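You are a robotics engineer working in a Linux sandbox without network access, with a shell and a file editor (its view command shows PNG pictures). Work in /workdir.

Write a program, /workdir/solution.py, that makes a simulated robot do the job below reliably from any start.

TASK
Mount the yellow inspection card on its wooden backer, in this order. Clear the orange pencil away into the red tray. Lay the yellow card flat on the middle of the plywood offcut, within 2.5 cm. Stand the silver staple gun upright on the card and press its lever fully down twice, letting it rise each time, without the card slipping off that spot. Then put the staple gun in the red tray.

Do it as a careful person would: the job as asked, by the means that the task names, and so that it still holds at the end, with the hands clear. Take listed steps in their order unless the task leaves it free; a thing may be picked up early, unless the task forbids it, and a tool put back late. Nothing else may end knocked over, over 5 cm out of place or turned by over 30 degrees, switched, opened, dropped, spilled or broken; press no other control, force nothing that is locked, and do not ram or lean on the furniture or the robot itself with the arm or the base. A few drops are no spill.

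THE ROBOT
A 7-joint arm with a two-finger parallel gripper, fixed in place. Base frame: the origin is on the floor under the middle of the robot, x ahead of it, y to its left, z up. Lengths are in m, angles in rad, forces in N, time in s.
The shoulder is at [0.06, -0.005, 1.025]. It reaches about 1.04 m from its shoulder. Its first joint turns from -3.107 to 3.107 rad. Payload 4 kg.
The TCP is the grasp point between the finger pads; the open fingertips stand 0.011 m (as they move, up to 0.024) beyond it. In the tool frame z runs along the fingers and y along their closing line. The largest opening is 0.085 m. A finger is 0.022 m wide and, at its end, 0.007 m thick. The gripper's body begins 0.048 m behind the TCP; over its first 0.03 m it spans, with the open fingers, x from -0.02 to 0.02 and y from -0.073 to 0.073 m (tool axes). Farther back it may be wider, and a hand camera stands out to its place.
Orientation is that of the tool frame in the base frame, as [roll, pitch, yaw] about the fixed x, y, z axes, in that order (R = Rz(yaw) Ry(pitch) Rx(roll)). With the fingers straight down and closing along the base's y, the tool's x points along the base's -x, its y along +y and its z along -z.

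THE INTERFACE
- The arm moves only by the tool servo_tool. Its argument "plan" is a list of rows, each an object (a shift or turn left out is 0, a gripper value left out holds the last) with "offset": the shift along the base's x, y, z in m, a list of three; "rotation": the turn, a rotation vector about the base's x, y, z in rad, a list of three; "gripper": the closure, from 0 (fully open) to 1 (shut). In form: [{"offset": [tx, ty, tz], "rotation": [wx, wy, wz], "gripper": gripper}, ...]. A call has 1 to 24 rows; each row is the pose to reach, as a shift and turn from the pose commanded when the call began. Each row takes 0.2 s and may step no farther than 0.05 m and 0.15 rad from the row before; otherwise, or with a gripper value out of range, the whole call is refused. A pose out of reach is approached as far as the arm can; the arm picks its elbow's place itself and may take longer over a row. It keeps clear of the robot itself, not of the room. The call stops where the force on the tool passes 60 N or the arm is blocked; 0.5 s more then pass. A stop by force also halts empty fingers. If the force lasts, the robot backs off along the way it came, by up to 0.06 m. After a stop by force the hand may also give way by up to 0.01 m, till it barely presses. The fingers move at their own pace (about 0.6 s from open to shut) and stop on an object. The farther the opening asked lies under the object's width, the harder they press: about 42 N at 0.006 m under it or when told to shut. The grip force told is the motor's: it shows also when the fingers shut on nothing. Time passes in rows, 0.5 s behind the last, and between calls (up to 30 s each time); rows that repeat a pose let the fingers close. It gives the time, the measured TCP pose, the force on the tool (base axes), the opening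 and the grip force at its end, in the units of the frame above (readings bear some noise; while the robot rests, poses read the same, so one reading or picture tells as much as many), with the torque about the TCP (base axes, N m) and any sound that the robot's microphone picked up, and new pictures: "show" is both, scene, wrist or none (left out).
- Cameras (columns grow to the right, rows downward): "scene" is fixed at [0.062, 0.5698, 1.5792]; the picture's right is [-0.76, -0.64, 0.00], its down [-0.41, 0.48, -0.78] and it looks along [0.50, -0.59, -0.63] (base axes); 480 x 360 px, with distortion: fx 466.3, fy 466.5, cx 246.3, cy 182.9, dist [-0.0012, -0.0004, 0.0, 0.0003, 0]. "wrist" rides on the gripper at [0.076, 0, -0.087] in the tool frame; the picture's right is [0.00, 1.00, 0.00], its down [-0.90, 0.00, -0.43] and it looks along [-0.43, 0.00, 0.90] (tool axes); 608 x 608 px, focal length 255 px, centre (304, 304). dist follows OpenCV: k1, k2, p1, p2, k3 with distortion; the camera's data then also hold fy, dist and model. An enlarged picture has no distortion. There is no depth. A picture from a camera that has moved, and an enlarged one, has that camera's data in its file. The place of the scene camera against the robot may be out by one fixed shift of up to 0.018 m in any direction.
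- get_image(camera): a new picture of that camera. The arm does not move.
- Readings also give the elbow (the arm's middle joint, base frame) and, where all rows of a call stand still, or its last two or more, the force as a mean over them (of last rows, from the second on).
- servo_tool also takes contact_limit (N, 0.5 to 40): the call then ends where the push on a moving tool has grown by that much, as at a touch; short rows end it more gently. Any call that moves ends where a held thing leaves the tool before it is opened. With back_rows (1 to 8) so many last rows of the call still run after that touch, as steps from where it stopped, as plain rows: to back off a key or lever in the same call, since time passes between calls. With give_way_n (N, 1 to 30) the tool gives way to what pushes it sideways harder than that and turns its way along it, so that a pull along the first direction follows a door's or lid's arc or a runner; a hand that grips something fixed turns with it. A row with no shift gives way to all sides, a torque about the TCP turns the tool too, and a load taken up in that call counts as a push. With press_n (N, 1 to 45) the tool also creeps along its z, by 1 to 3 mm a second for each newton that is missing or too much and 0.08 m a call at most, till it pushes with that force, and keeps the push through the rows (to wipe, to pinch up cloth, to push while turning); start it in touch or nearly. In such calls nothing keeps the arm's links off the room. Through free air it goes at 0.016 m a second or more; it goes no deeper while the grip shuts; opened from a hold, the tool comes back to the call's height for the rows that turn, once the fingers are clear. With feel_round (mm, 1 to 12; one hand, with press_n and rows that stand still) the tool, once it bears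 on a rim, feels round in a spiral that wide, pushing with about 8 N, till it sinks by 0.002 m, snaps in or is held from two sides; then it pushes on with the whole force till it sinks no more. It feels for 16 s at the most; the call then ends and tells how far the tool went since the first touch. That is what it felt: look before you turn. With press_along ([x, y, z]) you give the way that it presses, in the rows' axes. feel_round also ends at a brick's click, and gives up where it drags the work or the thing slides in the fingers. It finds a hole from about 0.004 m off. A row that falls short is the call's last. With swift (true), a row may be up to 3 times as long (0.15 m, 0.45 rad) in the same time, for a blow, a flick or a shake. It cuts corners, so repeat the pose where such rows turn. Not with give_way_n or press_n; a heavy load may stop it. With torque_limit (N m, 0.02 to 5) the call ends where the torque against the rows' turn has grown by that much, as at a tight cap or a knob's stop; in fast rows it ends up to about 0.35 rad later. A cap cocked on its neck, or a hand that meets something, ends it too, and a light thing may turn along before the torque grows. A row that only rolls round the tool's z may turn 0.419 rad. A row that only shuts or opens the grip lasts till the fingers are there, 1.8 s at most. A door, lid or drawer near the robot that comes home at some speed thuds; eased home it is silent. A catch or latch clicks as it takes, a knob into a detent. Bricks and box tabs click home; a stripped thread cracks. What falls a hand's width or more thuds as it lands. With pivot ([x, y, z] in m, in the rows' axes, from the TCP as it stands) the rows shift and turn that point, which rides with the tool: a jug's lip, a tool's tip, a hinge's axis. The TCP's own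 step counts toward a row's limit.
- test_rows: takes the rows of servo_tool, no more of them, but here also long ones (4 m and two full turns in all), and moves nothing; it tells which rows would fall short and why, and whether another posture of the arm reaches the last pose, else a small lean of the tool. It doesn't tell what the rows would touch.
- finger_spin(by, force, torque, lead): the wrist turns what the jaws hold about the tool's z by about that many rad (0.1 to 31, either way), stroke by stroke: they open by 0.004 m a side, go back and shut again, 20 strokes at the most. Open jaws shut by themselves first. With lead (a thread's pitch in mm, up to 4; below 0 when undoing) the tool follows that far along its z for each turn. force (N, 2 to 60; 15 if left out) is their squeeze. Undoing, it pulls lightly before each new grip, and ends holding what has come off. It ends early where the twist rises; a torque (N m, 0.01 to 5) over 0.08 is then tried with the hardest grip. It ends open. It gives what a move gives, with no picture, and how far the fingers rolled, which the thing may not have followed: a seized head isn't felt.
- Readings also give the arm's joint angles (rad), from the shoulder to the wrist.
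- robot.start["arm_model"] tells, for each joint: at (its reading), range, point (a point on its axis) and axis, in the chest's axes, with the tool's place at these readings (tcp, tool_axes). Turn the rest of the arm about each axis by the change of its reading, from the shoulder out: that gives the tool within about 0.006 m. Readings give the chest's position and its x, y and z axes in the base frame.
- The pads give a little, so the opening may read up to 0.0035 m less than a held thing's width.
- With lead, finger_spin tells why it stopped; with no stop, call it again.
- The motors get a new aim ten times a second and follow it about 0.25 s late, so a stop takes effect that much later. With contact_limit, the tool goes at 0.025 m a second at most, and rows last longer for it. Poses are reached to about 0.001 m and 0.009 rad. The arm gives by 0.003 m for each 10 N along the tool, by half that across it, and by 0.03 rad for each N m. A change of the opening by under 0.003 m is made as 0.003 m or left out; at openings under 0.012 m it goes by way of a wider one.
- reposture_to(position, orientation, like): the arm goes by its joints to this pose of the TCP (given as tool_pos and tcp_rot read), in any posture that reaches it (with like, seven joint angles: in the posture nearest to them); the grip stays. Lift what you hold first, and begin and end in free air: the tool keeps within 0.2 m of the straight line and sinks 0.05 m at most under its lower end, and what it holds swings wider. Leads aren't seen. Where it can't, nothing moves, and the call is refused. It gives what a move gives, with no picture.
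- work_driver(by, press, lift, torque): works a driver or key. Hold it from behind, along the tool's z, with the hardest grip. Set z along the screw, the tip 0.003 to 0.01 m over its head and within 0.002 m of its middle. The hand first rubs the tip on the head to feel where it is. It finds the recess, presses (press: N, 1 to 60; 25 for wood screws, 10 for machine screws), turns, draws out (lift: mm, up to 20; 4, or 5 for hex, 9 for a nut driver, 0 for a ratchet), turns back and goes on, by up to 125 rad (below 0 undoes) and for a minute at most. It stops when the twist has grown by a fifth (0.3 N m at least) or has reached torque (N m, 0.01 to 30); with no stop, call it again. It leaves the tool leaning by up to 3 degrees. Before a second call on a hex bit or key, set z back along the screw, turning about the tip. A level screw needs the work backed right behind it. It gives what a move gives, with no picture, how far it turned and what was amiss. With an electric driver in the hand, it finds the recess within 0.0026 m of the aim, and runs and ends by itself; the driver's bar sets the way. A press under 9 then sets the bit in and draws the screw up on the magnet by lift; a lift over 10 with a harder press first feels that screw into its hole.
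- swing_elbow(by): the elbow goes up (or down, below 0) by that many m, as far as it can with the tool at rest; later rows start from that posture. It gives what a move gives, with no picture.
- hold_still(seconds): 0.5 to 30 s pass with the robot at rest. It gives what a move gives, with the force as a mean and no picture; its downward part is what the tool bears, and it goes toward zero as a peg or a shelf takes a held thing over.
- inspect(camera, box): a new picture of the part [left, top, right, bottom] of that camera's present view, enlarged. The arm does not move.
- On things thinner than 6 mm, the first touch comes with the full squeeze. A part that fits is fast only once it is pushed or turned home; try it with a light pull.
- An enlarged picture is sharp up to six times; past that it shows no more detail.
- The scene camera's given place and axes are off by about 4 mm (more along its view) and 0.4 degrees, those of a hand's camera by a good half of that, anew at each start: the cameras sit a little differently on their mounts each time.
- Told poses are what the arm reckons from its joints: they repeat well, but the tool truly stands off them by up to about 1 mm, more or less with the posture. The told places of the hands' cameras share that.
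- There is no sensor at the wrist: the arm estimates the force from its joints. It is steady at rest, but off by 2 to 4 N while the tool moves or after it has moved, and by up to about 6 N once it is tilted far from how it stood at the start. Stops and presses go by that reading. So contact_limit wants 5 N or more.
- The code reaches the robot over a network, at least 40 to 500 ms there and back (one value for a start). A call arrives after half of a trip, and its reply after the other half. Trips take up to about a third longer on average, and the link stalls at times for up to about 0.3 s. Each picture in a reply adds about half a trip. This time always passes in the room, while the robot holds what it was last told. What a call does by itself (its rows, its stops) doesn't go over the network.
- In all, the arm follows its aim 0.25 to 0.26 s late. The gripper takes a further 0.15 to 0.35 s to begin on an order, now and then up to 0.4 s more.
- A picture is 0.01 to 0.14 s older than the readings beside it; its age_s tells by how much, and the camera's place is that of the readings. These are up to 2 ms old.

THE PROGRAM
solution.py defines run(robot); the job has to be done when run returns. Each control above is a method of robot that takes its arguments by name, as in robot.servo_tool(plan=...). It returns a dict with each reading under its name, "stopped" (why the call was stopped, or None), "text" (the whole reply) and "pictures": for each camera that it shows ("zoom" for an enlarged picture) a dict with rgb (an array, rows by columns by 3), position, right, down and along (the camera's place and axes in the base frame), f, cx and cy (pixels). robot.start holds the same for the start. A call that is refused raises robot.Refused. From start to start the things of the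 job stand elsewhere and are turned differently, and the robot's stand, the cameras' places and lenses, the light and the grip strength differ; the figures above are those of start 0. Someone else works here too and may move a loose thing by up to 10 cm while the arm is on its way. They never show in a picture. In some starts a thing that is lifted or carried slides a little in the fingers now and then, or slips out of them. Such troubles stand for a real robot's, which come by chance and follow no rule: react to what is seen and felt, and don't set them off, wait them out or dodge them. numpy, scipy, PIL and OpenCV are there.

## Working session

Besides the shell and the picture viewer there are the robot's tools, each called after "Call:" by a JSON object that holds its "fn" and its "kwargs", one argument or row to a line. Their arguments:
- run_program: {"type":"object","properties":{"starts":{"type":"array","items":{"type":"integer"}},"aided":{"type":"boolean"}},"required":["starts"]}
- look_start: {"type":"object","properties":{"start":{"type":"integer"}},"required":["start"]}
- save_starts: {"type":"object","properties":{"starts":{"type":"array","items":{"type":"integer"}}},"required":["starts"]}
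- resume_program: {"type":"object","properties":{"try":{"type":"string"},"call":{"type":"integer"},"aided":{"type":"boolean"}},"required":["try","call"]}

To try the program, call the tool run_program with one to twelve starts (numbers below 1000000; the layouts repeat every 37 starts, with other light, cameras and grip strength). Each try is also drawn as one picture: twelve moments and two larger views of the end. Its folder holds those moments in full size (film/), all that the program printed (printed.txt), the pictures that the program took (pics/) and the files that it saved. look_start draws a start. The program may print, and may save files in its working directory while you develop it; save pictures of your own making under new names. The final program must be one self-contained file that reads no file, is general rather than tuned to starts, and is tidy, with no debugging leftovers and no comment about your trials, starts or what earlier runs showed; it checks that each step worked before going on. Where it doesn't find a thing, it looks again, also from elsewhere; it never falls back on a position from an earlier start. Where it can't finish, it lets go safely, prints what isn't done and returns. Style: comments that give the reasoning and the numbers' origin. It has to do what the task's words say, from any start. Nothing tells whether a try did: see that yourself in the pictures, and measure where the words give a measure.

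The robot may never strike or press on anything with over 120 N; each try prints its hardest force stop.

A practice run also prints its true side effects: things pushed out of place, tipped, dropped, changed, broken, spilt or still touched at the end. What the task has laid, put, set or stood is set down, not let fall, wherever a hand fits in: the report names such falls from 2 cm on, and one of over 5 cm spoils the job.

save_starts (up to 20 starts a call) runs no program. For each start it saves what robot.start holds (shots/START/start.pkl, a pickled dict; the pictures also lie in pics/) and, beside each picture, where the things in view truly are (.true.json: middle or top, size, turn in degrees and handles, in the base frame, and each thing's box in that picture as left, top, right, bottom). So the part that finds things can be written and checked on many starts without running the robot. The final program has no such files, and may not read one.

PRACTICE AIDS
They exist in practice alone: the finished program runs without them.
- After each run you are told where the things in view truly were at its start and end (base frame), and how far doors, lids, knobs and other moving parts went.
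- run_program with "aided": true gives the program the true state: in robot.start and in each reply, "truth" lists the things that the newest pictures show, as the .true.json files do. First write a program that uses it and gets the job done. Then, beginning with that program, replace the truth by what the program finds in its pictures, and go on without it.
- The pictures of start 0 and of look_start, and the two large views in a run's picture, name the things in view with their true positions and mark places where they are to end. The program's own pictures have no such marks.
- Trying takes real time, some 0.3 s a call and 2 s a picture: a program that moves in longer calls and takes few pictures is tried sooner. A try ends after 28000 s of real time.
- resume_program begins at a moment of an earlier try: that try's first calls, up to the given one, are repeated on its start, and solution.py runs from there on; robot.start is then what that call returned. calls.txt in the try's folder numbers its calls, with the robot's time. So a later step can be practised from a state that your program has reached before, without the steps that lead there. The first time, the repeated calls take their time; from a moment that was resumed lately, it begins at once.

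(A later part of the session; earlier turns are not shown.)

View /workdir/view/a.png

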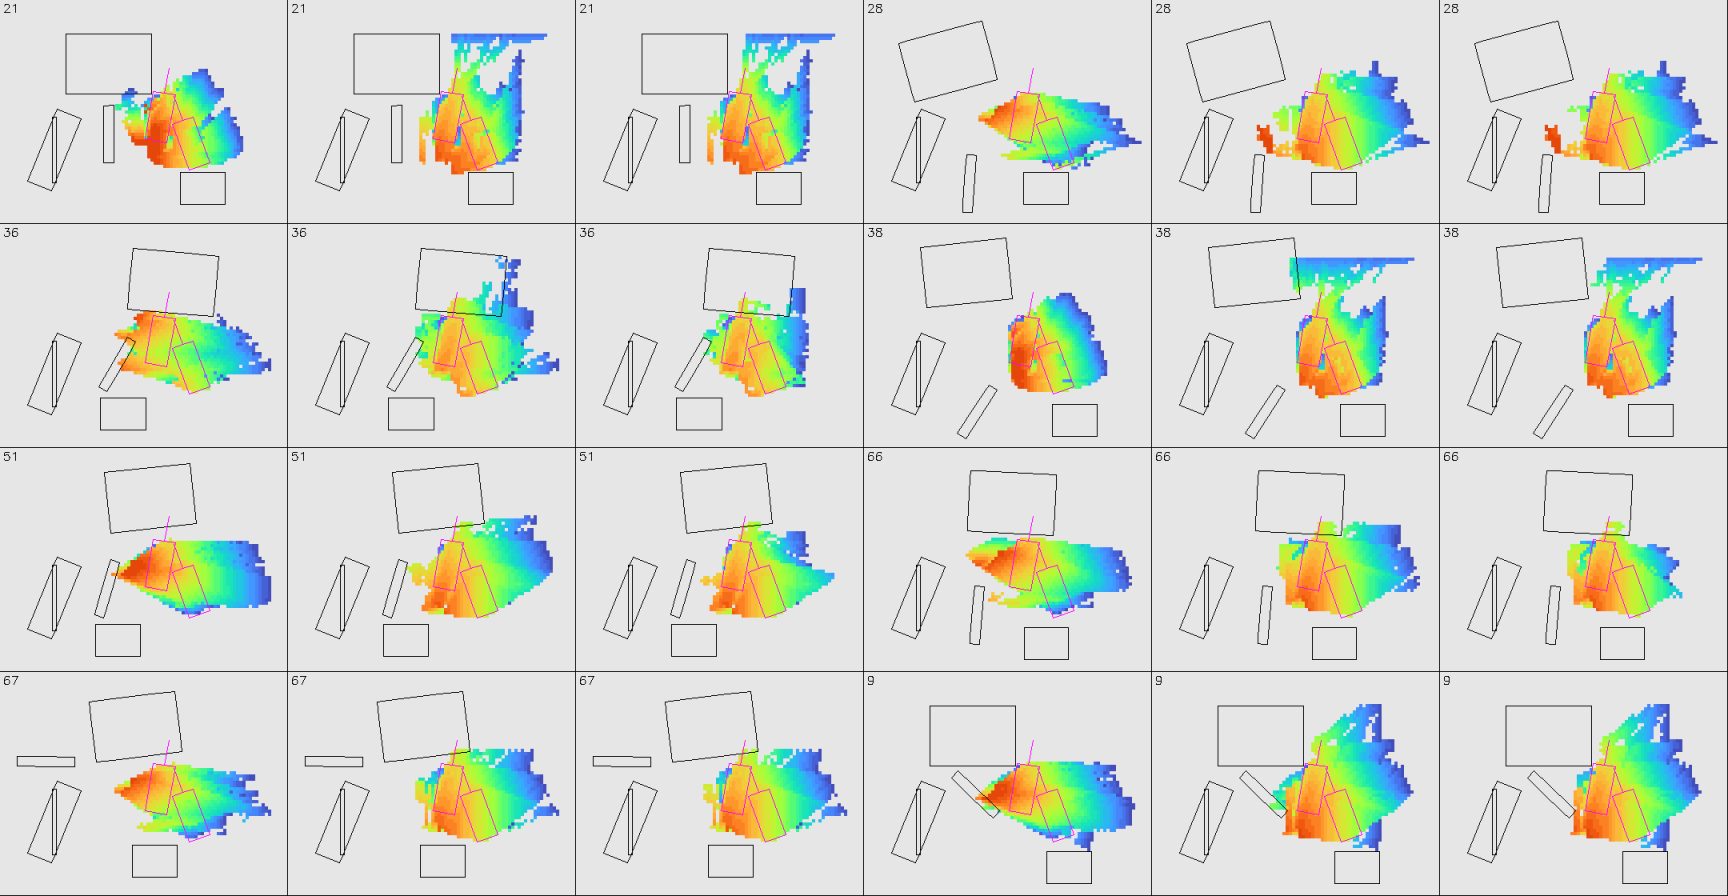

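```bash
cd /workdir && cat dev/build.sh && wc -l src/*.py dev/*.py && cat src/a_head.py src/b_arm.py
```

```text
#!/bin/bash
cd /workdir
case $1 in
truth) cat src/a_head.py src/b_arm.py src/c_room.py dev/truth_eyes.py src/e_job.py dev/hooks.py > solution.py;;
dev) cat src/a_head.py src/b_arm.py src/c_room.py src/d_eyes.py src/e_job.py dev/hooks_eyes.py dev/hooks.py > solution.py;;
final) cat src/a_head.py src/b_arm.py src/c_room.py src/d_eyes.py src/e_job.py > solution.py;;
esac
python3 -m py_compile solution.py
   167 src/a_head.py
   129 src/b_arm.py
   190 src/c_room.py
   402 src/d_eyes.py
   674 src/e_job.py
    87 dev/base.py
    70 dev/data.py
    22 dev/exp_lay.py
     6 dev/exp_survey.py
    53 dev/fake.py
    29 dev/hooks.py
    23 dev/kin.py
    11 dev/meas.py
    11 dev/mont.py
    10 dev/show.py
     9 dev/summ.py
    12 dev/summ2.py
    15 dev/t1.py
    19 dev/t2.py
    23 dev/t3.py
    13 dev/t4.py
    51 dev/t_cal.py
    21 dev/t_col.py
    19 dev/t_fit.py
    24 dev/t_hull.py
    13 dev/t_prof.py
    18 dev/t_search.py
    46 dev/truth_eyes.py
  2167 total
"""Mount the yellow inspection card on its plywood backer.

The pencil goes into the tray. The card is wider than the jaws open, so it is slid
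over the bench's edge, taken by its faces and laid on the plywood. The staple gun
is stood on it, fired twice and put in the tray.

Every place comes from the wrist camera (an outline of known size is fitted to the
pictures) and every height is confirmed by touch. Each step is a loop: look, act,
look again. That also covers things that were moved meanwhile or that slipped.
Units are m, rad and N; places are in the robot's base frame.
"""
from collections import namedtuple
from contextlib import suppress

import cv2
import numpy as np
from scipy import ndimage, optimize
from scipy.spatial.transform import Rotation

UP = np.array([0.0, 0.0, 1.0])

# Measured sizes of the things: length, width, height.
PENCIL = (0.204, 0.014, 0.008)    # its 154 mm orange part, and room for the point at either end
CARD = (0.140, 0.100, 0.003)
PLYWOOD = (0.243, 0.080, 0.018)
TRAY = (0.269, 0.189, 0.060)
TRAY_FLOOR = (0.236, 0.156, 0.004)
GUN = (0.180, 0.030, 0.100)

# The gun in its own axes (u towards the nose, h up from its sole).
LEVER_FRONT = (0.070, 0.110)      # (u, h) of the two ends of the raised lever's top
LEVER_REAR = (-0.089, 0.144)
GUN_BLOCKS = [                    # u from, u to, half width, h to
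    (-0.090, 0.090, 0.015, 0.100),    # frame
    (-0.080, -0.020, 0.025, 0.008),   # rubber foot
    (0.020, 0.072, 0.015, 0.122),     # the sloping lever, as three steps
    (-0.030, 0.020, 0.015, 0.133),
    (-0.090, -0.030, 0.015, 0.144)]

OPEN = 0.085                      # the largest opening of the jaws


class GiveUp(Exception):
    """The job cannot be carried on; the message says why."""


# ------------------------------------------------------------------ geometry

def heading(angle):
    return np.array([np.cos(angle), np.sin(angle), 0.0])


def about(axis, angle):
    return Rotation.from_rotvec(np.asarray(axis, float) * angle).as_matrix()


def wrapped(angle, period=2 * np.pi):
    return (angle + period / 2) % period - period / 2


def flat_distance(a, b):
    return float(np.hypot(a[0] - b[0], a[1] - b[1]))


def grid(*axes):
    """All combinations of the given coordinates, one point per row."""
    return np.stack(np.meshgrid(*axes, indexing="ij"), -1).reshape(-1, len(axes))


class Place(namedtuple("Place", "x y z yaw")):
    """Where a thing rests: the middle of its underside and the way its length points."""

    @property
    def point(self):
        return np.array(self[:3])

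    def to_base(self, local):
        return np.asarray(local, float) @ about(UP, self.yaw).T + self.point

    def to_local(self, points):
        return (np.asarray(points, float) - self.point) @ about(UP, self.yaw)

    def shifted(self, along=0.0, across=0.0, up=0.0, turn=0.0):
        return Place(*self.to_base([along, across, up]), self.yaw + turn)


class Pose(namedtuple("Pose", "p R")):
    """The TCP's position and the tool's axes (the columns of R)."""

    def moved(self, shift):
        return Pose(self.p + shift, self.R)

    def raised(self, height):
        return self.moved(UP * height)

    def angle_to(self, other):
        return Rotation.from_matrix(other.R @ self.R.T).magnitude()


def downward(camera_side, lean=0.0):
    """Fingers down and the camera (tool x) towards the heading camera_side.

    A positive lean tips the wrist towards the camera's side.
    """
    return about(UP, camera_side) @ about([0, 1, 0], lean) @ np.diag([1.0, -1.0, -1.0])


def sideways(direction, roll):
    """Level fingers along a heading, one above the other.

    roll is +1 or -1: the camera is then on the left or on the right.
    """
    return about(UP, direction) @ np.array([[0, 0, 1], [roll, 0, 0], [0, roll, 0]], float)


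def between(a, b, step, turn):
    """Evenly spaced poses after a up to b, as arrays of positions and axes."""
    rotation = Rotation.from_matrix(b.R @ a.R.T).as_rotvec()
    count = max(1, np.linalg.norm(b.p - a.p) / step, np.linalg.norm(rotation) / turn)
    t = np.linspace(0, 1, int(np.ceil(count)) + 1)[1:, None]
    return a.p + t * (b.p - a.p), Rotation.from_rotvec(t * rotation).as_matrix() @ a.R


def fingertip(opening):
    """How far the fingertips stand beyond the TCP.

    They swing on 57.5 mm links, from 11 mm (open) to 24 mm (shut).
    """
    return np.sqrt(0.0575 ** 2 - (opening / 2 - 0.0057) ** 2) - 0.033


def lowest_tip(R, opening):
    """From the TCP to the middle of the fingertips' lowest edge, for a tool with the axes R."""
    half = np.array([0.011, opening / 2 + 0.007])
    return R @ [*(-half * np.clip(R[2, :2] * 20, -1, 1)), fingertip(opening)]


def hand_balls(opening, fingers=True):
    """Balls (x, y, z, radius in the tool's axes) that cover the hand and the wrist."""
    tip, pad = fingertip(opening), opening / 2
    balls = [(0, 0, -0.105, 0.040), (0, 0, -0.145, 0.045), (0, 0, -0.19, 0.045),
             (0, 0, -0.23, 0.045), (0, 0, -0.27, 0.045), (0, 0, -0.309, 0.047),
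             (0.086, 0, -0.102, 0.024),                     # the camera
             (-0.038, 0, -0.100, 0.021)]                    # the box opposite it
    for side in (-1, 1):
        balls.append((0.064, side * 0.028, -0.152, 0.026))  # the white module
        for x in (-0.007, 0.007):
            balls += [(x, side * (0.050 + 0.08 * opening), -0.070 - 0.2 * opening, 0.012),
                      (x, side * (0.035 + 0.33 * opening), -0.050 - 0.15 * opening, 0.011),
                      (x, side * (pad + 0.020), tip - 0.051, 0.011)]
            if fingers:
                balls += [(x, side * (pad + 0.0065), tip - 0.022, 0.007),
                          (x, side * (pad + 0.0035), tip - 0.004, 0.004)]
    return np.array(balls)


def outline(size, spacing=0.025):
    """Points round the underside of a block of this size, in its own axes."""
    xs, ys = (np.linspace(-s / 2, s / 2, int(np.ceil(s / spacing)) + 1) for s in size[:2])
    return np.vstack([grid(xs, ys[[0, -1]], [0.0]), grid(xs[[0, -1]], ys[1:-1], [0.0])])


GUN_POINTS = np.vstack([
    outline(GUN, 0.03), outline(GUN, 0.03) + [0, 0, 0.07], grid([-0.08, -0.02], [-0.025, 0.025], [0]),
    grid([0.09], [-0.015, 0.015], [0.1]), grid([-0.09], [-0.015, 0.015], [0.144])])


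# ------------------------------------------------------------------ the arm

class Arm:
    """The robot's calls, its newest readings and its postures."""

    def __init__(self, robot):
        self.robot = robot
        self.read(robot.start)
        model = robot.start["arm_model"]
        joints = np.array(model["point"])
        self.shoulder = np.array(robot.start["chest position"]) + [*joints[0, :2], joints[1, 2]]
        self.upper_arm = np.linalg.norm(joints[3] - joints[1])
        self.forearm = np.linalg.norm(joints[5] - joints[3])
        self.hand = np.linalg.norm(np.array(model["tcp"]) - joints[5])
        # Plans stay 0.1 rad inside the joints' ranges, and 0.3 rad away from a
        # stretched elbow or wrist, where small tool moves need large joint moves.
        self.low, self.high = np.array(model["range"]).T + [[0.1], [-0.1]]
        self.low[[3, 5]] = 0.3

    def read(self, reply):
        self.pose = Pose(np.array(reply["tool_pos"]),
                         Rotation.from_euler("xyz", reply["tcp_rot"]).as_matrix())
        self.joints = np.array(reply["joint angles"])
        self.elbow = np.array(reply["elbow"])
        self.opening = reply["gripper_width"]
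        self.force = np.array(reply["wrist_force"])
        self.stopped = reply["stopped"]
        self.text = reply["text"]

    def bearing(self, point):
        return np.arctan2(*(point - self.shoulder)[1::-1])

    def postures(self, p, R):
        """Joint angles, elbows and wrists for tool poses, with the elbow straight up.

        The joints turn about z, y, -z, y, -z, y, -z of the stretched arm. Their
        offsets of about a centimetre are left out: this only serves for planning.
        """
        wrist = p - self.hand * R[:, :, 2]
        x, y, z = (wrist - self.shoulder).T
        a, b = self.upper_arm, self.forearm
        bend = (x * x + y * y + z * z - a * a - b * b) / (2 * a * b)
        q = np.zeros((len(p), 7))
        q[:, 0] = np.arctan2(y, x)
        q[:, 3] = np.arccos(np.clip(bend, -1, 1)) - np.maximum(bend - 1, 0)
        q[:, 1] = (np.arctan2(np.hypot(x, y), z)
                   - np.arctan2(b * np.sin(q[:, 3]), a + b * np.cos(q[:, 3])))
        upper = Rotation.from_euler("ZY", q[:, :2]).as_matrix()
        lower = Rotation.from_euler("ZY", np.c_[q[:, 0], q[:, 1] + q[:, 3]]).as_matrix()
        rest = lower.transpose(0, 2, 1) @ R * [-1, -1, 1]
        q[:, 4] = -np.arctan2(rest[:, 1, 2], rest[:, 0, 2])
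        q[:, 5] = np.arccos(np.clip(rest[:, 2, 2], -1, 1))
        q[:, 6] = -np.arctan2(rest[:, 2, 1], -rest[:, 2, 0])
        return q, self.shoulder + a * upper[:, :, 2], wrist

    def posture(self, pose):
        return self.postures(pose.p[None], pose.R[None])[0][0]

    def reaching(self, pose):
        """The pose with its wrist leant back towards the robot as far as the reach requires."""
        axis = heading(self.bearing(pose.p) - np.pi / 2)
        stretch = abs(self.upper_arm + self.forearm * np.exp(1j * (self.low[3] + 0.1)))
        for lean in np.arange(0, 0.6, 0.02):
            R = about(axis, lean) @ pose.R
            if np.linalg.norm(pose.p - self.hand * R[:, 2] - self.shoulder) < stretch:
                break
        return Pose(pose.p, R)

    def reposture(self, pose):
        """Go to a pose by the joints, into the posture that the plans assume."""
        try:
            self.read(self.robot.reposture_to(
                position=pose.p.tolist(),
                orientation=Rotation.from_matrix(pose.R).as_euler("xyz").tolist(),
                like=self.posture(pose).tolist()))
        except self.robot.Refused:
            return False
        return not self.stopped

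    def raise_elbow(self):
        """The servo lets the elbow drift sideways; the plans have it straight up."""
        wanted = self.postures(self.pose.p[None], self.pose.R[None])[1][0]
        if np.linalg.norm(wanted - self.elbow) > 0.06:
            with suppress(self.robot.Refused):
                self.read(self.robot.swing_elbow(by=float(max(wanted[2] - self.elbow[2], 0) + 0.01)))

    def servo(self, shifts, rotations=None, opening=None, **options):
        """One servo_tool call; the rows count from the present commanded pose."""
        plan = [{"offset": [float(v) for v in shift]} for shift in shifts]
        for i, row in enumerate(plan):
            if rotations is not None:
                row["rotation"] = [float(v) for v in rotations[i]]
            if opening is not None:
                row["gripper"] = float(np.clip(1 - opening / OPEN, 0, 1))
        self.read(self.robot.servo_tool(plan=plan, **options))
        return not self.stopped

    def follow(self, poses, step=0.025, **options):
        """Go through these poses in straight legs, 12 rows a call. False if stopped."""
        legs = [between(a, b, step, 0.14) for a, b in zip([self.pose] + poses, poses)]
        p, R = (np.concatenate(part) for part in zip(*legs))
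        for first in range(0, len(p), 12):
            start, rows = self.pose, slice(first, first + 12)
            if not self.servo(p[rows] - start.p,
                              Rotation.from_matrix(R[rows] @ start.R.T).as_rotvec(), **options):
                return False
            aim = Pose(p[rows][-1], R[rows][-1])
            if np.linalg.norm(self.pose.p - aim.p) > 0.008 or self.pose.angle_to(aim) > 0.05:
                # The servo chose an elbow that ran a joint into its end.
                if "contact_limit" in options or not self.reposture(aim):
                    return False
            elif step > 0.02:
                self.raise_elbow()
        return True

    def feel(self, goal, step=0.002):
        """Creep towards a pose. True if something was touched on the way.

        6 N is just above the force reading's error, and 2 mm a row keeps the push
        that builds up during the arm's 0.25 s lag under about 10 N more.
        """
        self.follow([goal], step, contact_limit=6)
        return bool(self.stopped)

    def grip(self, opening):
        """Set the opening and wait a second, till the fingers have got there."""
        self.servo(np.zeros((5, 3)), opening=opening)
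```

```bash
cd /workdir && cat src/c_room.py
```

```text
# ------------------------------------------------------------------ keeping clear

class Room:
    """What is known of the workplace, and how near points come to it."""

    def __init__(self):
        self.top = None       # the height of the bench top
        self.edge = None      # a Place on its front edge, heading out over the floor
        self.end = None       # the free end of that edge, as a coordinate across it
        self.things = {}      # name: Place
        self.clutter = None   # (corner, cell size, distances) for everything else

    def inside_edge(self, points):
        """How far points lie behind the bench's front edge."""
        return -self.edge.to_local(points)[..., 0]

    def blocks(self, skip):
        """Obstacles as (Place, lower corner, upper corner) in the Place's axes."""
        blocks = []
        if self.edge is not None:
            def furniture(out_from, out_to, from_end, up_from, up_to):
                span = sorted([self.end - np.sign(self.end) * from_end, -np.sign(self.end) * 2.0])
                blocks.append((self.edge._replace(z=self.top), (out_from, span[0], up_from),
                               (out_to, span[1], up_to)))
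            # The bench's measured build, counted from its front edge, free end and top.
            if "bench" not in skip:
                furniture(-0.60, 0.000, 0.00, -0.9, 0.000)
            furniture(-0.10, 0.022, 0.00, -0.9, -0.033)   # drawer fronts
            furniture(-0.10, 0.058, 0.00, -0.9, -0.090)   # their handles
            furniture(-0.90, -0.575, 0.23, -0.9, 1.500)   # the wall behind it
            furniture(-0.60, -0.200, 0.39, 0.515, 1.500)  # the cupboard on that wall
        elif self.top is not None:
            blocks.append((Place(0, 0, self.top, 0), (0.2, -2, -0.9), (2, 2, 0)))
        for name, place in self.things.items():
            if name in skip:
                continue
            if name == "gun":
                blocks += [(place, (u0, -half, 0), (u1, half, h)) for u0, u1, half, h in GUN_BLOCKS]
            elif name == "tray" and "tray's inside" in skip:
                (a, b, h), (c, d, _) = np.multiply([TRAY, TRAY_FLOOR], [0.5, 0.5, 1])
                blocks += [(place, (-a, -b, 0), (-c, b, h)), (place, (c, -b, 0), (a, b, h)),
                           (place, (-a, -b, 0), (a, -d, h)), (place, (-a, d, 0), (a, b, h))]
            else:
                a, b, h = {"pencil": PENCIL, "card": CARD, "plywood": PLYWOOD, "tray": TRAY}[name]
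                blocks.append((place, (-a / 2, -b / 2, 0), (a / 2, b / 2, h)))
        return blocks

    def gauge(self, skip=()):
        """A function that gives the distance from points to the nearest obstacle."""
        blocks = self.blocks(skip)
        middles = np.array([at.to_base(np.add(low, high) / 2) for at, low, high in blocks])
        halves = np.array([np.subtract(high, low) / 2 for _, low, high in blocks])
        cos, sin = np.array([heading(at.yaw)[:2] for at, _, _ in blocks]).T

        def distance(points):
            x, y, z = (points[..., i, None] - middles[:, i] for i in range(3))
            a = np.abs(x * cos + y * sin) - halves[:, 0]
            b = np.abs(y * cos - x * sin) - halves[:, 1]
            c = np.abs(z) - halves[:, 2]
            outside = np.sqrt(np.maximum(a, 0) ** 2 + np.maximum(b, 0) ** 2 + np.maximum(c, 0) ** 2)
            nearest = (outside + np.minimum(np.maximum(np.maximum(a, b), c), 0)).min(-1)
            if self.clutter is not None:
                corner, cell, field = self.clutter
                cells = np.moveaxis((points - corner) / cell, -1, 0)
                nearest = np.minimum(nearest, ndimage.map_coordinates(field, cells, order=1, cval=1))
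            return nearest
        return distance


Rating = namedtuple("Rating", "cost gap")


class Planner:
    """Rates tool paths for clearance and reach, and searches for good ones."""

    COMFORT = 0.025   # a gap that swallows the errors of sight, arm and corner cutting

    def __init__(self, arm, room):
        self.arm, self.room = arm, room
        self.random = np.random.default_rng(0)

    def rate_samples(self, p, R, balls, gauge):
        """The Rating of closely spaced poses; a path out of reach has a gap of -1."""
        arm = self.arm
        q, elbow, wrist = arm.postures(p, R)
        hand = p[:, None] + balls[:, :3] @ R.transpose(0, 2, 1)
        links = elbow[:, None] + np.linspace(0, 0.8, 5)[:, None] * (wrist - elbow)[:, None]
        gaps = np.hstack([gauge(hand) - balls[:, 3], gauge(links) - 0.05]).min(1)
        # The robot's own column: 0.12 m round the shoulder's axis stays free.
        column = np.hypot(*np.moveaxis(hand[..., :2] - arm.shoulder[:2], -1, 0)) - balls[:, 3]
        gaps = np.minimum(gaps, column.min(1) - 0.12)
        q[:, 4:] = np.unwrap(q[:, 4:], axis=0)
        beyond = np.maximum(arm.low - q, q - arm.high).max()
        tight = np.maximum(1 - gaps / self.COMFORT, 0) ** 2
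        cost = 2 * tight.max() + tight.mean() + 5 * max(beyond + 0.1, 0)
        return Rating(cost + 10, -1.0) if beyond > 0 else Rating(cost, gaps.min())

    def rate(self, poses, balls, gauge):
        """The Rating of the straight moves through these poses."""
        legs = [(poses[0].p[None], poses[0].R[None])]
        legs += [between(a, b, 0.015, 0.15) for a, b in zip(poses, poses[1:])]
        return self.rate_samples(*(np.concatenate(part) for part in zip(*legs)), balls, gauge)

    def effort(self, pose):
        """A small cost for the joint travel to a pose, to choose among equals."""
        return 0.05 * np.abs(self.arm.posture(pose) - self.arm.joints).max()

    def route(self, goal, opening, load=None, skip=()):
        """The best path found from here to goal: (Rating, poses after the start).

        The path has three free corners, each a position and the share of the turn
        done by then. They start from a few plain shapes and are then shaken at
        random, keeping what helps. load is the points of a held thing in the
        tool's axes: it is kept low and over the bench, in case it slips out.
        """
        start, room = self.arm.pose, self.room
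        gauge = room.gauge(skip)
        balls = hand_balls(opening)
        if load is not None:
            balls = np.vstack([balls, np.c_[load, np.zeros(len(load))]])
        turned = self.turning(start, goal, keep_level=load is not None)

        def samples(corners):
            knots = np.vstack([[*start.p, 0], corners, [*goal.p, 1]])
            steps = np.diff(knots, axis=0)
            lengths = np.linalg.norm(steps[:, :3], axis=1)
            counts = np.maximum(lengths / 0.02, np.abs(steps[:, 3]) * turned.angle / 0.135)
            marks = np.concatenate([[0]] + [i + np.linspace(0, 1, int(n) + 2)[1:]
                                            for i, n in enumerate(counts)])
            path = np.column_stack([np.interp(marks, range(len(knots)), k) for k in knots.T])
            return path[:, :3], turned(path[:, 3]), lengths.sum() + 0.1 * np.abs(steps[:, 3]).sum()

        def rated(corners):
            p, R, length = samples(corners)
            cost, gap = self.rate_samples(p, R, balls, gauge)
            if load is not None:
                held = p[:, None] + load @ R.transpose(0, 2, 1)
                cost += 4 * (held[..., 2].min(1) - room.top).mean()
                cost += 10 * np.maximum(0.03 - room.inside_edge(held.mean(1)), 0).mean()
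            return Rating(cost + length, gap), corners

        shares = np.array([0.25, 0.5, 0.75])
        line = start.p + shares[:, None] * (goal.p - start.p)
        best = rated(np.c_[line, shares])
        if best[0].gap >= self.COMFORT and load is None:
            return best[0], self.poses(samples(best[1]), start)
        shapes = [best]
        ends = np.array([start.p, (start.p + goal.p) / 2, goal.p])
        for rise in (0.0, 0.03, 0.07, 0.12, 0.18):
            for inward in (0.0, 0.1, 0.25):     # the air near the robot is the emptiest
                corners = ends + inward * (self.arm.shoulder - ends) * [[0.3], [1], [0.3]]
                corners[:, 2] = ends[:, 2].max() + rise
                shapes.append(rated(np.c_[corners, [0, 0.5, 1]]))
        shapes.sort(key=lambda shape: shape[0].cost)
        for rating, corners in shapes[:4]:
            for spread in np.geomspace(0.08, 0.01, 120):
                shake = self.random.normal(size=(3, 4)) * [1, 1, 0.6, 4] * spread
                trial = corners + shake * (self.random.random((3, 1)) < 0.6)
                trial[:, 3] = np.clip(trial[:, 3], 0, 1)
                rating, corners = min((rating, corners), rated(trial), key=lambda r: r[0].cost)
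            best = min(best, (rating, corners), key=lambda r: r[0].cost)
            if best[0].gap > 0.6 * self.COMFORT:
                break
        return best[0], self.poses(samples(best[1]), start)

    def turning(self, start, goal, keep_level):
        """The tool's axes as a function of the share of the turn from start to goal.

        The last joint cannot pass its end, so the turn may have to go the long way
        round: about the vertical if something is held, else about the tool's z.
        """
        rotation = Rotation.from_matrix(goal.R @ start.R.T).as_rotvec()
        p, R = between(start, goal, 0.02, 0.1)
        wrist = np.unwrap(np.r_[self.arm.joints[6], self.arm.postures(p, R)[0][:, 6]])
        extra = 2 * np.pi * np.round(wrist[-1] / (2 * np.pi))
        if keep_level:
            rotation, extra = rotation - extra * UP, 0.0

        def turned(shares):
            t = np.asarray(shares)[:, None]
            return (Rotation.from_rotvec(t * rotation).as_matrix() @ start.R
                    @ Rotation.from_rotvec(t * extra * UP).as_matrix())
        turned.angle = np.linalg.norm(rotation + extra * start.R[:, 2])
        return turned

    @staticmethod
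    def poses(samples, start):
        return [Pose(p, R) for p, R in zip(*samples[:2])][1:]
```

```bash
cd /workdir && cat src/d_eyes.py
```

```text
# ------------------------------------------------------------------ seeing

CAMERA = np.array([0.076, 0.0, -0.087])    # the wrist camera's place in the tool's axes

# The left half of the open hand in the wrist picture, with 6 pixels to spare.
# However far the jaws shut, they stay under row 325.
OPEN_HAND = np.array([(0, 462), (38, 424), (78, 424), (122, 414), (144, 390), (184, 341),
                      (213, 339), (221, 378), (200, 440), (204, 492), (230, 481), (304, 481),
                      (304, 608), (0, 608)])
ABOVE_HAND = 325


def slab(length, width, heights, radius=0.0):
    """The corners of a level slab whose upright edges may be rounded."""
    return np.array([np.sign(heading(a)) * [length / 2 - radius, width / 2 - radius, 0]
                     + radius * heading(a) + h * UP
                     for a in np.radians(np.arange(15, 360, 30)) for h in heights])


LEVER_TOP = np.array([[u, side, h] for u, h in (LEVER_FRONT, LEVER_REAR) for side in (-0.0157, 0.0157)])

# What is looked for of each thing: the corners of a convex body of one colour.
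BODIES = {
    "tray": np.vstack([slab(*TRAY[:2], (TRAY[2],), 0.018), slab(0.251, 0.165, (0.0,), 0.012)]),
    "plywood": slab(*PLYWOOD[:2], (PLYWOOD[2],)),
    "card": slab(*CARD[:2], (CARD[2],)),
    "pencil": slab(0.154, PENCIL[1], (0.002, PENCIL[2] - 0.001)),
    "gun": np.vstack([LEVER_TOP, LEVER_TOP - [0.002, 0, 0.008]])}


def ramp(values, zero, one):
    return np.clip((values - zero) / (one - zero), 0, 1)


def grown(mask, pixels):
    return cv2.dilate(mask.astype(np.uint8), np.ones((2 * pixels + 1,) * 2, np.uint8)) > 0


def wood_tones(tones):
    """The bench's tones: the commonest brown, where deeper ones count more than the floor's."""
    warm, yellow, _ = tones.T
    brown = (abs(warm - yellow) < 0.25) * np.exp(4 * np.minimum(warm + yellow, 1.3))
    steps = np.arange(0.2, 0.8, 0.02)
    counts = ndimage.gaussian_filter(np.histogram2d(warm, yellow, (steps, steps), weights=brown)[0], 1.5)
    peak = steps[list(np.unravel_index(counts.argmax(), counts.shape))] + 0.01
    weights = np.exp(-(((tones[:, :2] - peak) / 0.08) ** 2).sum(1)) + 1e-12
    return (weights @ tones / weights.sum()).astype(np.float32)


class View:
    """One wrist picture: where points appear in it, and how much each pixel is like each thing."""

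    def __init__(self, picture, held=None):
        self.position = np.array(picture["position"])
        self.axes = np.array([picture[axis] for axis in ("right", "down", "along")])
        self.f, self.centre = picture["f"], np.array([picture["cx"], picture["cy"]]) - 0.5
        # The logit undoes the camera's tone curve. Light and colour cast then only add
        # to the tones, so they drop out against the bench's own tones.
        self.rgb = rgb = cv2.GaussianBlur(picture["rgb"].astype(np.float32), (0, 0), 0.7)
        red, green, blue = np.moveaxis(np.log((rgb + 4) / (320 - rgb)), -1, 0)
        tones = np.dstack([red - green, green - blue, green])
        warm, yellow, light = np.moveaxis(tones - wood_tones(tones[::4, ::4].reshape(-1, 3)), -1, 0)
        # Measured (warm, yellow): card (-0.12, 0.45), lever (0.15, 0.47), pencil (0.75, 0.2),
        # tray (0.9, -0.2), floor (-0.2, -0.25). Each limit lies midway between two of these.
        amber = warm - 0.2 * (yellow - 0.45)
        self.like = like = {
            "card": ramp(yellow - 0.3 * warm, 0.12, 0.28) * ramp(yellow, 0.0, 0.1) * ramp(amber, 0.07, -0.01),
            "gun": ramp(yellow, 0.12, 0.26) * ramp(amber, -0.01, 0.07) * ramp(yellow - warm, -0.2, -0.05),
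            "pencil": ramp(warm, 0.25, 0.45) * ramp(yellow - 0.15 * warm, -0.18, -0.02) * ramp(yellow - warm, -0.1, -0.25),
            "tray": ramp(warm, 0.3, 0.55) * ramp(warm - yellow, 0.55, 0.8),
            "wood": ramp(abs(yellow), 0.26, 0.16) * ramp(abs(yellow - warm), 0.3, 0.2),
            "warm": np.clip(warm + yellow, -0.6, 0.0)}
        # The plywood has the bench's colour, but is about 0.3 lighter. NaN means hidden.
        like["plywood"] = np.where(grown(like["wood"] < 0.3, 1), np.nan, light / 0.3)
        like["card"][grown(cv2.blur(like["gun"], (5, 5)) > 0.7, 4)] = np.nan
        # Tools are grey or dark red and darker than the bench; their bits are thin lines.
        self.dark = (yellow < -0.22) & (light < -0.1) & (like["tray"] < 0.3)
        self.lines = np.abs(rgb - cv2.medianBlur(picture["rgb"], 11)).max(-1) > 0.13 * (rgb.max(-1) + 40)

        self.hidden = np.zeros(green.shape, np.uint8)
        if held is None:
            cv2.fillPoly(self.hidden, [OPEN_HAND, OPEN_HAND * [-1, 1] + [green.shape[1], 0]], 1)
        else:
            self.hidden[ABOVE_HAND:] = 1
            self.hidden |= grown(self.silhouette(held), 6)
        for image in like.values():
            image[self.hidden > 0] = np.nan

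    def depth(self, points):
        return np.maximum((points - self.position) @ self.axes[2], 0.01)

    def project(self, points):
        return self.centre + self.f * ((points - self.position) @ self.axes[:2].T) / self.depth(points)[..., None]

    def silhouette(self, points):
        """The pixels covered by the convex body with these corners."""
        hull = cv2.convexHull(np.round(self.project(points)).astype(np.int32))
        return cv2.fillConvexPoly(np.zeros(self.rgb.shape[:2], np.uint8), hull, 1) > 0

    @staticmethod
    def sample(image, pixels):
        """The image at a table of pixel positions; NaN outside it."""
        return cv2.remap(image, pixels.astype(np.float32), None, cv2.INTER_LINEAR, borderValue=(np.nan,) * 3)

    def above(self, name, points):
        """The likeness to a thing at a table of points."""
        return self.sample(self.like[name], self.project(points))

    def edges(self, name, place, reach):
        """Look for the thing's border within reach of where it would be.

        Returns 100 points of the border in the thing's axes, the border's normals in the
        picture, the pixels found (NaN for none) and which of the points are in sight.
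        """
        body = BODIES[name]
        corners = self.project(place.to_base(body))
        ring = cv2.convexHull(corners.astype(np.float32), returnPoints=False)[:, 0]
        ring = np.append(ring, ring[0])
        marks = np.cumsum(np.r_[0, np.linalg.norm(np.diff(body[ring], axis=0), axis=1)])
        at = (np.arange(100) + 0.5) / 100 * marks[-1]
        points = np.column_stack([np.interp(at, marks, column) for column in body[ring].T])
        sides = np.diff(corners[ring], axis=0)[np.searchsorted(marks, at) - 1]
        normals = sides[:, ::-1] * [1, -1] / (np.linalg.norm(sides, axis=1)[:, None] + 1e-9)
        pixels = self.project(place.to_base(points))
        span = int(np.clip(reach * self.f / self.depth(place.to_base(body)).mean(), 3, 40))
        steps = np.arange(-span - 1.5, span + 2, 0.5)
        across = pixels[:, None] + steps[:, None] * normals[:, None]
        profile, colours = self.sample(self.like[name], across), self.sample(self.rgb, across)
        drop, steps = profile[:, :-6] - profile[:, 6:], steps[3:-3]
        in_sight = np.isfinite(drop[:, abs(steps) <= 1]).all(1)
        drop = np.maximum(np.nan_to_num(drop), 0)
        best = np.argmax(drop * (1 - 0.4 * (steps / span) ** 2), axis=1)
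        # The likeness tells which edge it is; the plain colours tell exactly where.
        change = np.nan_to_num(((colours[:, 1:-5] - colours[:, 5:-1]) ** 2).sum(-1))
        weight = change * (abs(steps - steps[best, None]) <= 2.5) + 1e-9
        found = pixels + normals * ((weight @ steps) / weight.sum(1))[:, None]
        found[drop[np.arange(100), best] < 0.3] = np.nan
        return points, normals, found, in_sight


# share: the part of the border in sight that the picture confirms; count: how many
# points of it that is; doubt: by how much the place could be off, given those points.
Fit = namedtuple("Fit", "place share count doubt")


def fit_border(name, views, place, reaches, z_doubt):
    """Move a thing till its border lies on the pictures' edges, looking ever more narrowly."""
    start = np.array(place)
    slack = np.array([0.03, 0.03, z_doubt, 0.3])
    for reach in reaches:
        seen = [(view, *view.edges(name, place, reach)) for view in views]

        def misses(values):
            at = Place(*values)
            return np.concatenate([((view.project(at.to_base(points)) - found) * normals).sum(1)
                                   for view, points, normals, found, _ in seen])
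        values = np.array(place)
        for scale in reach * np.array([600, 400, 300, 200]) + 0.5:
            miss = misses(values)
            slopes = np.nan_to_num([(misses(values + 1e-4 * unit) - miss) / 1e-4 for unit in np.eye(4)]).T
            weights = np.nan_to_num(1 / (1 + (miss / scale) ** 2) ** 2)
            # Neighbouring points err alike, so ten of them count as one measurement.
            firmness = 0.1 * slopes.T @ (weights[:, None] * slopes) + np.diag(slack ** -2)
            pull = 0.1 * slopes.T @ (weights * np.nan_to_num(miss)) + (values - start) / slack ** 2
            values = values - np.linalg.solve(firmness, pull)
        place = Place(*values)
    in_sight = np.concatenate([item[-1] for item in seen])
    count = np.nan_to_num(1 / (1 + (misses(values)[in_sight] / 1.5) ** 2)).sum()
    doubt = np.sqrt(np.diag(np.linalg.inv(firmness)) @ [1, 1, 0, 0.05 ** 2])
    return Fit(place, count / (in_sight.sum() + 5), count, doubt)


def level_table(xs, ys):
    return grid(xs, ys, [0.0]).reshape(len(xs), len(ys), 3)


def plane(middle, reach, cell):
    """A square table of level points round a point."""
    steps = cell * np.arange(-(reach // cell), reach // cell + 1)
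    return middle + level_table(steps, steps)


def guesses(name, views, middle, reach, count):
    """The likeliest Places for a thing within reach of the point middle.

    The pictures are redrawn as seen from above. For every place and turn, the edges
    that face the right way are summed along the four sides of the thing's outline.
    """
    cell, body = 0.005, BODIES[name]
    half = np.ptp(body, axis=0)[:2] / 2
    top = body[body[:, 2] >= np.median(body[:, 2]), 2].mean()
    points = plane(middle, reach + half[1], cell)
    slopes = np.array([np.gradient(view.above(name, points + top * UP)) for view in views])
    seen = np.isfinite(slopes).all(1).sum(0)
    slopes = np.nan_to_num(slopes)
    window = plane(np.zeros(3), np.hypot(*half) + 3 * cell, cell)
    yaws = np.radians(np.arange(0, 180, 5))
    scores = np.zeros((len(yaws), *seen.shape), np.float32)
    for score, yaw in zip(scores, yaws):
        for quarter in range(4):
            side = Place(0, 0, 0, yaw + quarter * np.pi / 2)
            out, along, _ = np.moveaxis(side.to_local(window), -1, 0)
            line = np.exp(-((out - half[quarter % 2]) / 0.006) ** 2) * (abs(along) < half[1 - quarter % 2])
            cos, sin = heading(side.yaw)[:2].astype(np.float32)
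            drop = ramp(-cos * slopes[:, 0] - sin * slopes[:, 1], 0.15, 0.45).sum(0) / (seen + 0.5)
            score += cv2.filter2D(drop.astype(np.float32), -1, line)
    turns, best = yaws[np.argmax(scores, 0)], np.max(scores, 0)
    for _ in range(count):
        peak = np.unravel_index(best.argmax(), best.shape)
        yield Place(*points[peak], turns[peak])
        best[np.linalg.norm(points - points[peak], axis=-1) < 0.025] = -np.inf


def bench_height(views, middle):
    """The level at which the pictures agree best on where the card is."""
    levels = middle[2] + np.arange(-0.40, 0.10, 0.01)
    agreement = []
    for level in levels:
        points = plane(np.r_[middle[:2], level], 1.1, 0.01)
        cards = np.nan_to_num([view.above("card", points) for view in views])
        agreement.append((cards.sum(0) ** 2 - (cards ** 2).sum(0)).sum() / (cards.sum() + 1))
    return levels[np.argmax(agreement)]


def warmth(views, points):
    """How warm the colour is at a table of points: the floor is greyer than the bench."""
    seen = np.array([view.above("warm", points) for view in views])
    return np.ma.masked_invalid(seen).mean(0)


def rough_edge(views, card, shoulder):
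    """The longest edge of the bench within 0.25 m of the card, and its end by the robot."""
    best = -np.inf, None
    out, along = np.arange(-0.08, 0.29, 0.01), np.arange(-0.5, 0.5, 0.025)
    for yaw in np.radians(np.arange(0, 360, 2)):
        table = warmth(views, card._replace(yaw=yaw).to_base(level_table(out, along)))
        drop = (table[:-2] - table[2:]).filled(0).sum(1)
        drop = np.convolve(drop, [1, 2, 1], "same")
        if drop.max() > best[0]:
            best = drop.max(), card._replace(yaw=yaw).shifted(out[1 + drop.argmax()])
    edge = best[1]
    along = np.sign(edge.to_local(shoulder)[1]) * np.arange(0.1, 0.9, 0.01)
    table = warmth(views, edge.to_base(level_table(np.arange(-0.5, -0.02, 0.01), along)))
    drop = (table[:, :-4] - table[:, 4:]).filled(0).sum(0)
    return edge, along[2 + np.convolve(drop, [1, 2, 1], "same").argmax()]


def exact_edge(views, edge, reach):
    """The line where the wood first ends, seen from the bench; None if there is none.

    The drawer under the top is of the same wood and stands out farther, but a dark
    line parts the two.
    """
    out, along = np.arange(-reach - 0.005, reach + 0.005, 0.001), np.arange(-0.4, 0.4, 0.002)
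    table = edge.to_base(level_table(out, along))
    marks = []
    for view in views:
        pixels = view.project(table)
        colour = np.log(view.sample(view.rgb, pixels) + 10).reshape(len(out), -1, 10, 3).mean(2)
        wood = view.sample(view.like["wood"], pixels).reshape(len(out), -1, 10).mean(2)
        change = np.linalg.norm(colour[4:] - colour[:-4], axis=-1)
        peak = (change > 0.1) & (change >= ndimage.maximum_filter1d(np.nan_to_num(change), 5, axis=0))
        for i, first in enumerate(peak.argmax(0)):
            if first > 2 and (wood[:first - 1, i] > 0.5).all() and np.isfinite(wood[:first + 5, i]).all():
                marks.append((out[first + 2], along[10 * i + 5]))
    if len(marks) < 6:
        return None
    offset, along = np.transpose(marks)
    lines = grid(out, np.arange(-1, 1, 0.02) * reach / 0.5)
    votes = np.exp(-((offset - lines[:, :1] - lines[:, 1:] * along) / 0.002) ** 2).sum(1)
    shift, slope = lines[(votes * (1 - 0.1 * abs(lines[:, 1]) * 0.5 / reach)).argmax()]
    return edge.shifted(shift, turn=-slope) if votes.max() > max(5, 0.3 * len(marks)) else None


class Clutter:
    """Whatever else stands on the bench, as the cubes that no picture shows to be empty.

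    A cube is empty once the bench or one of the job's things was seen through it. It
    counts as filled if it hid the bench in two pictures and was never seen to be empty.
    """

    CELL = 0.01

    def __init__(self, room, shoulder):
        self.room = room
        steps = np.arange(-1.0, 1.2, self.CELL)
        ground = grid(steps, steps, [0.0]) + [*shoulder[:2], room.top]
        ground = ground[self.on_bench(ground) & (np.linalg.norm(ground - shoulder, axis=1) < 1.1)]
        # Under 3 cm, print and shadows would pass for things.
        self.cubes = (ground[:, None] + np.arange(0.03, 0.305, self.CELL)[:, None] * UP).reshape(-1, 3)
        self.votes = np.zeros(len(self.cubes))

    def on_bench(self, points):
        room = self.room
        out, across, _ = room.edge.to_local(points).T
        return (out < -0.015) & (out > -0.55) & (across / room.end < 1 - 0.025 / abs(room.end))

    def carve(self, view):
        things = self.room.things
        hidden = view.hidden > 0
        if "gun" in things:
            hidden |= grown(view.silhouette(things["gun"].to_base(GUN_POINTS)), 3)
        printed = hidden.copy()
        for name in {"card", "pencil", "plywood"} & set(things):
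            printed |= grown(view.silhouette(things[name].to_base(BODIES[name])), 4)
        pixels = view.project(self.cubes)
        inside = np.flatnonzero(((pixels > 0) & (pixels < len(hidden) - 1)).all(1))
        column, row = np.round(pixels[inside]).astype(int).T
        radius = np.minimum(0.7 * self.CELL * view.f / view.depth(self.cubes[inside]), 7)

        def covers(mask):
            return ndimage.distance_transform_edt(~mask)[row, column] < radius
        dark, lines = covers(view.dark & ~hidden), covers(view.lines & ~printed)
        self.votes[inside] += np.maximum(dark, 0.5 * lines)
        keep = np.ones(len(self.cubes), bool)
        keep[inside[~(dark | lines | covers(hidden))]] = False
        self.cubes, self.votes = self.cubes[keep], self.votes[keep]

    def distances(self):
        """A corner, the cell size and a table of distances to the filled cubes."""
        cubes = self.cubes[self.votes >= 2]
        if not len(cubes):
            return None
        corner = np.r_[cubes[:, :2].min(0) - 0.12, self.room.top - 0.02]
        cells = np.round((cubes - corner) / self.CELL).astype(int)
        filled = np.zeros(cells.max(0) + 12, bool)
        filled[tuple(cells.T)] = True
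        # A real thing stands on the bench, on more than a label's or a seam's few cubes.
        labels, count = ndimage.label(filled, np.ones((3, 3, 3)))
        filled &= (np.bincount(labels[..., 5].ravel(), minlength=count + 1) >= 25)[labels]
        filled[..., :5] = filled[..., 5:6]
        return corner, self.CELL, ndimage.distance_transform_edt(~filled, self.CELL)


class Eyes:
    """Keeps the Room up to date from the wrist camera's pictures."""

    def __init__(self, robot, room, shoulder):
        self.robot, self.room, self.shoulder = robot, room, shoulder
        self.view = None
        self.clutter = None

    def snap(self, held=None):
        """Take a picture; held is the points of a thing in the hand."""
        self.view = View(self.robot.get_image(camera="wrist")["pictures"]["wrist"], held)
        return self.view

    def support(self, name, seen):
        """The height of what a thing rests on, from its place and its apparent size."""
        top, things = self.room.top, self.room.things
        if name in ("tray", "plywood"):
            return top
        if "tray" in things and (abs(things["tray"].to_local(seen.point)[:2]) < np.array(TRAY[:2]) / 2).all():
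            level = top + TRAY_FLOOR[2]
        elif seen.z > top + PLYWOOD[2] / 2:
            level = top + PLYWOOD[2] + CARD[2] * (name == "gun")
        else:
            level = top
        return level if abs(seen.z - level) < 0.008 else seen.z

    def best_fit(self, name, views, starts):
        if name == "gun":
            starts = starts + [start.shifted(0.019, turn=np.pi) for start in starts]
        fits = [fit_border(name, views, start, (0.02, 0.012, 0.006), 0.015) for start in starts]
        return max(fits, key=lambda fit: fit.count * fit.share)

    def settle(self, name, views, fit):
        """Note the thing's place, if the fit is a sure one."""
        place = fit.place._replace(z=self.support(name, fit.place))
        fit = fit_border(name, views, place, (0.008, 0.004), 1e-5)
        if fit.share < 0.55 or fit.doubt > 0.005:
            return False
        place, old = fit.place, self.room.things.get(name)
        if old is not None and name != "gun":    # these look the same either way round
            place = place._replace(yaw=old.yaw + wrapped(place.yaw - old.yaw, np.pi))
        self.room.things[name] = place
        return True

    def search(self, views):
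        """Find everything anew in pictures of the whole bench. Returns the names of what was found."""
        room = self.room
        ahead = self.shoulder + [0.5, 0, 0]
        if room.top is None:
            middle = np.r_[ahead[:2], bench_height(views, self.shoulder)]
            card = self.best_fit("card", views, list(guesses("card", views, middle, 0.55, 3)))
            if card.share < 0.5:
                return set()
            room.top = card.place.z
        found = set()
        for name in BODIES:
            middle = np.r_[ahead[:2], room.top + 0.009 * (name not in ("tray", "plywood"))]
            if self.settle(name, views, self.best_fit(name, views, list(guesses(name, views, middle, 0.55, 4)))):
                found.add(name)
        if room.edge is None and "card" in found:
            edge, room.end = rough_edge(views, room.things["card"]._replace(z=room.top), self.shoulder)
            room.edge = exact_edge(views, edge, 0.03)
        if room.edge is not None:
            self.clutter = Clutter(room, self.shoulder)
            for view in views:
                self.clutter.carve(view)
            room.clutter = self.clutter.distances()
        return found
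```

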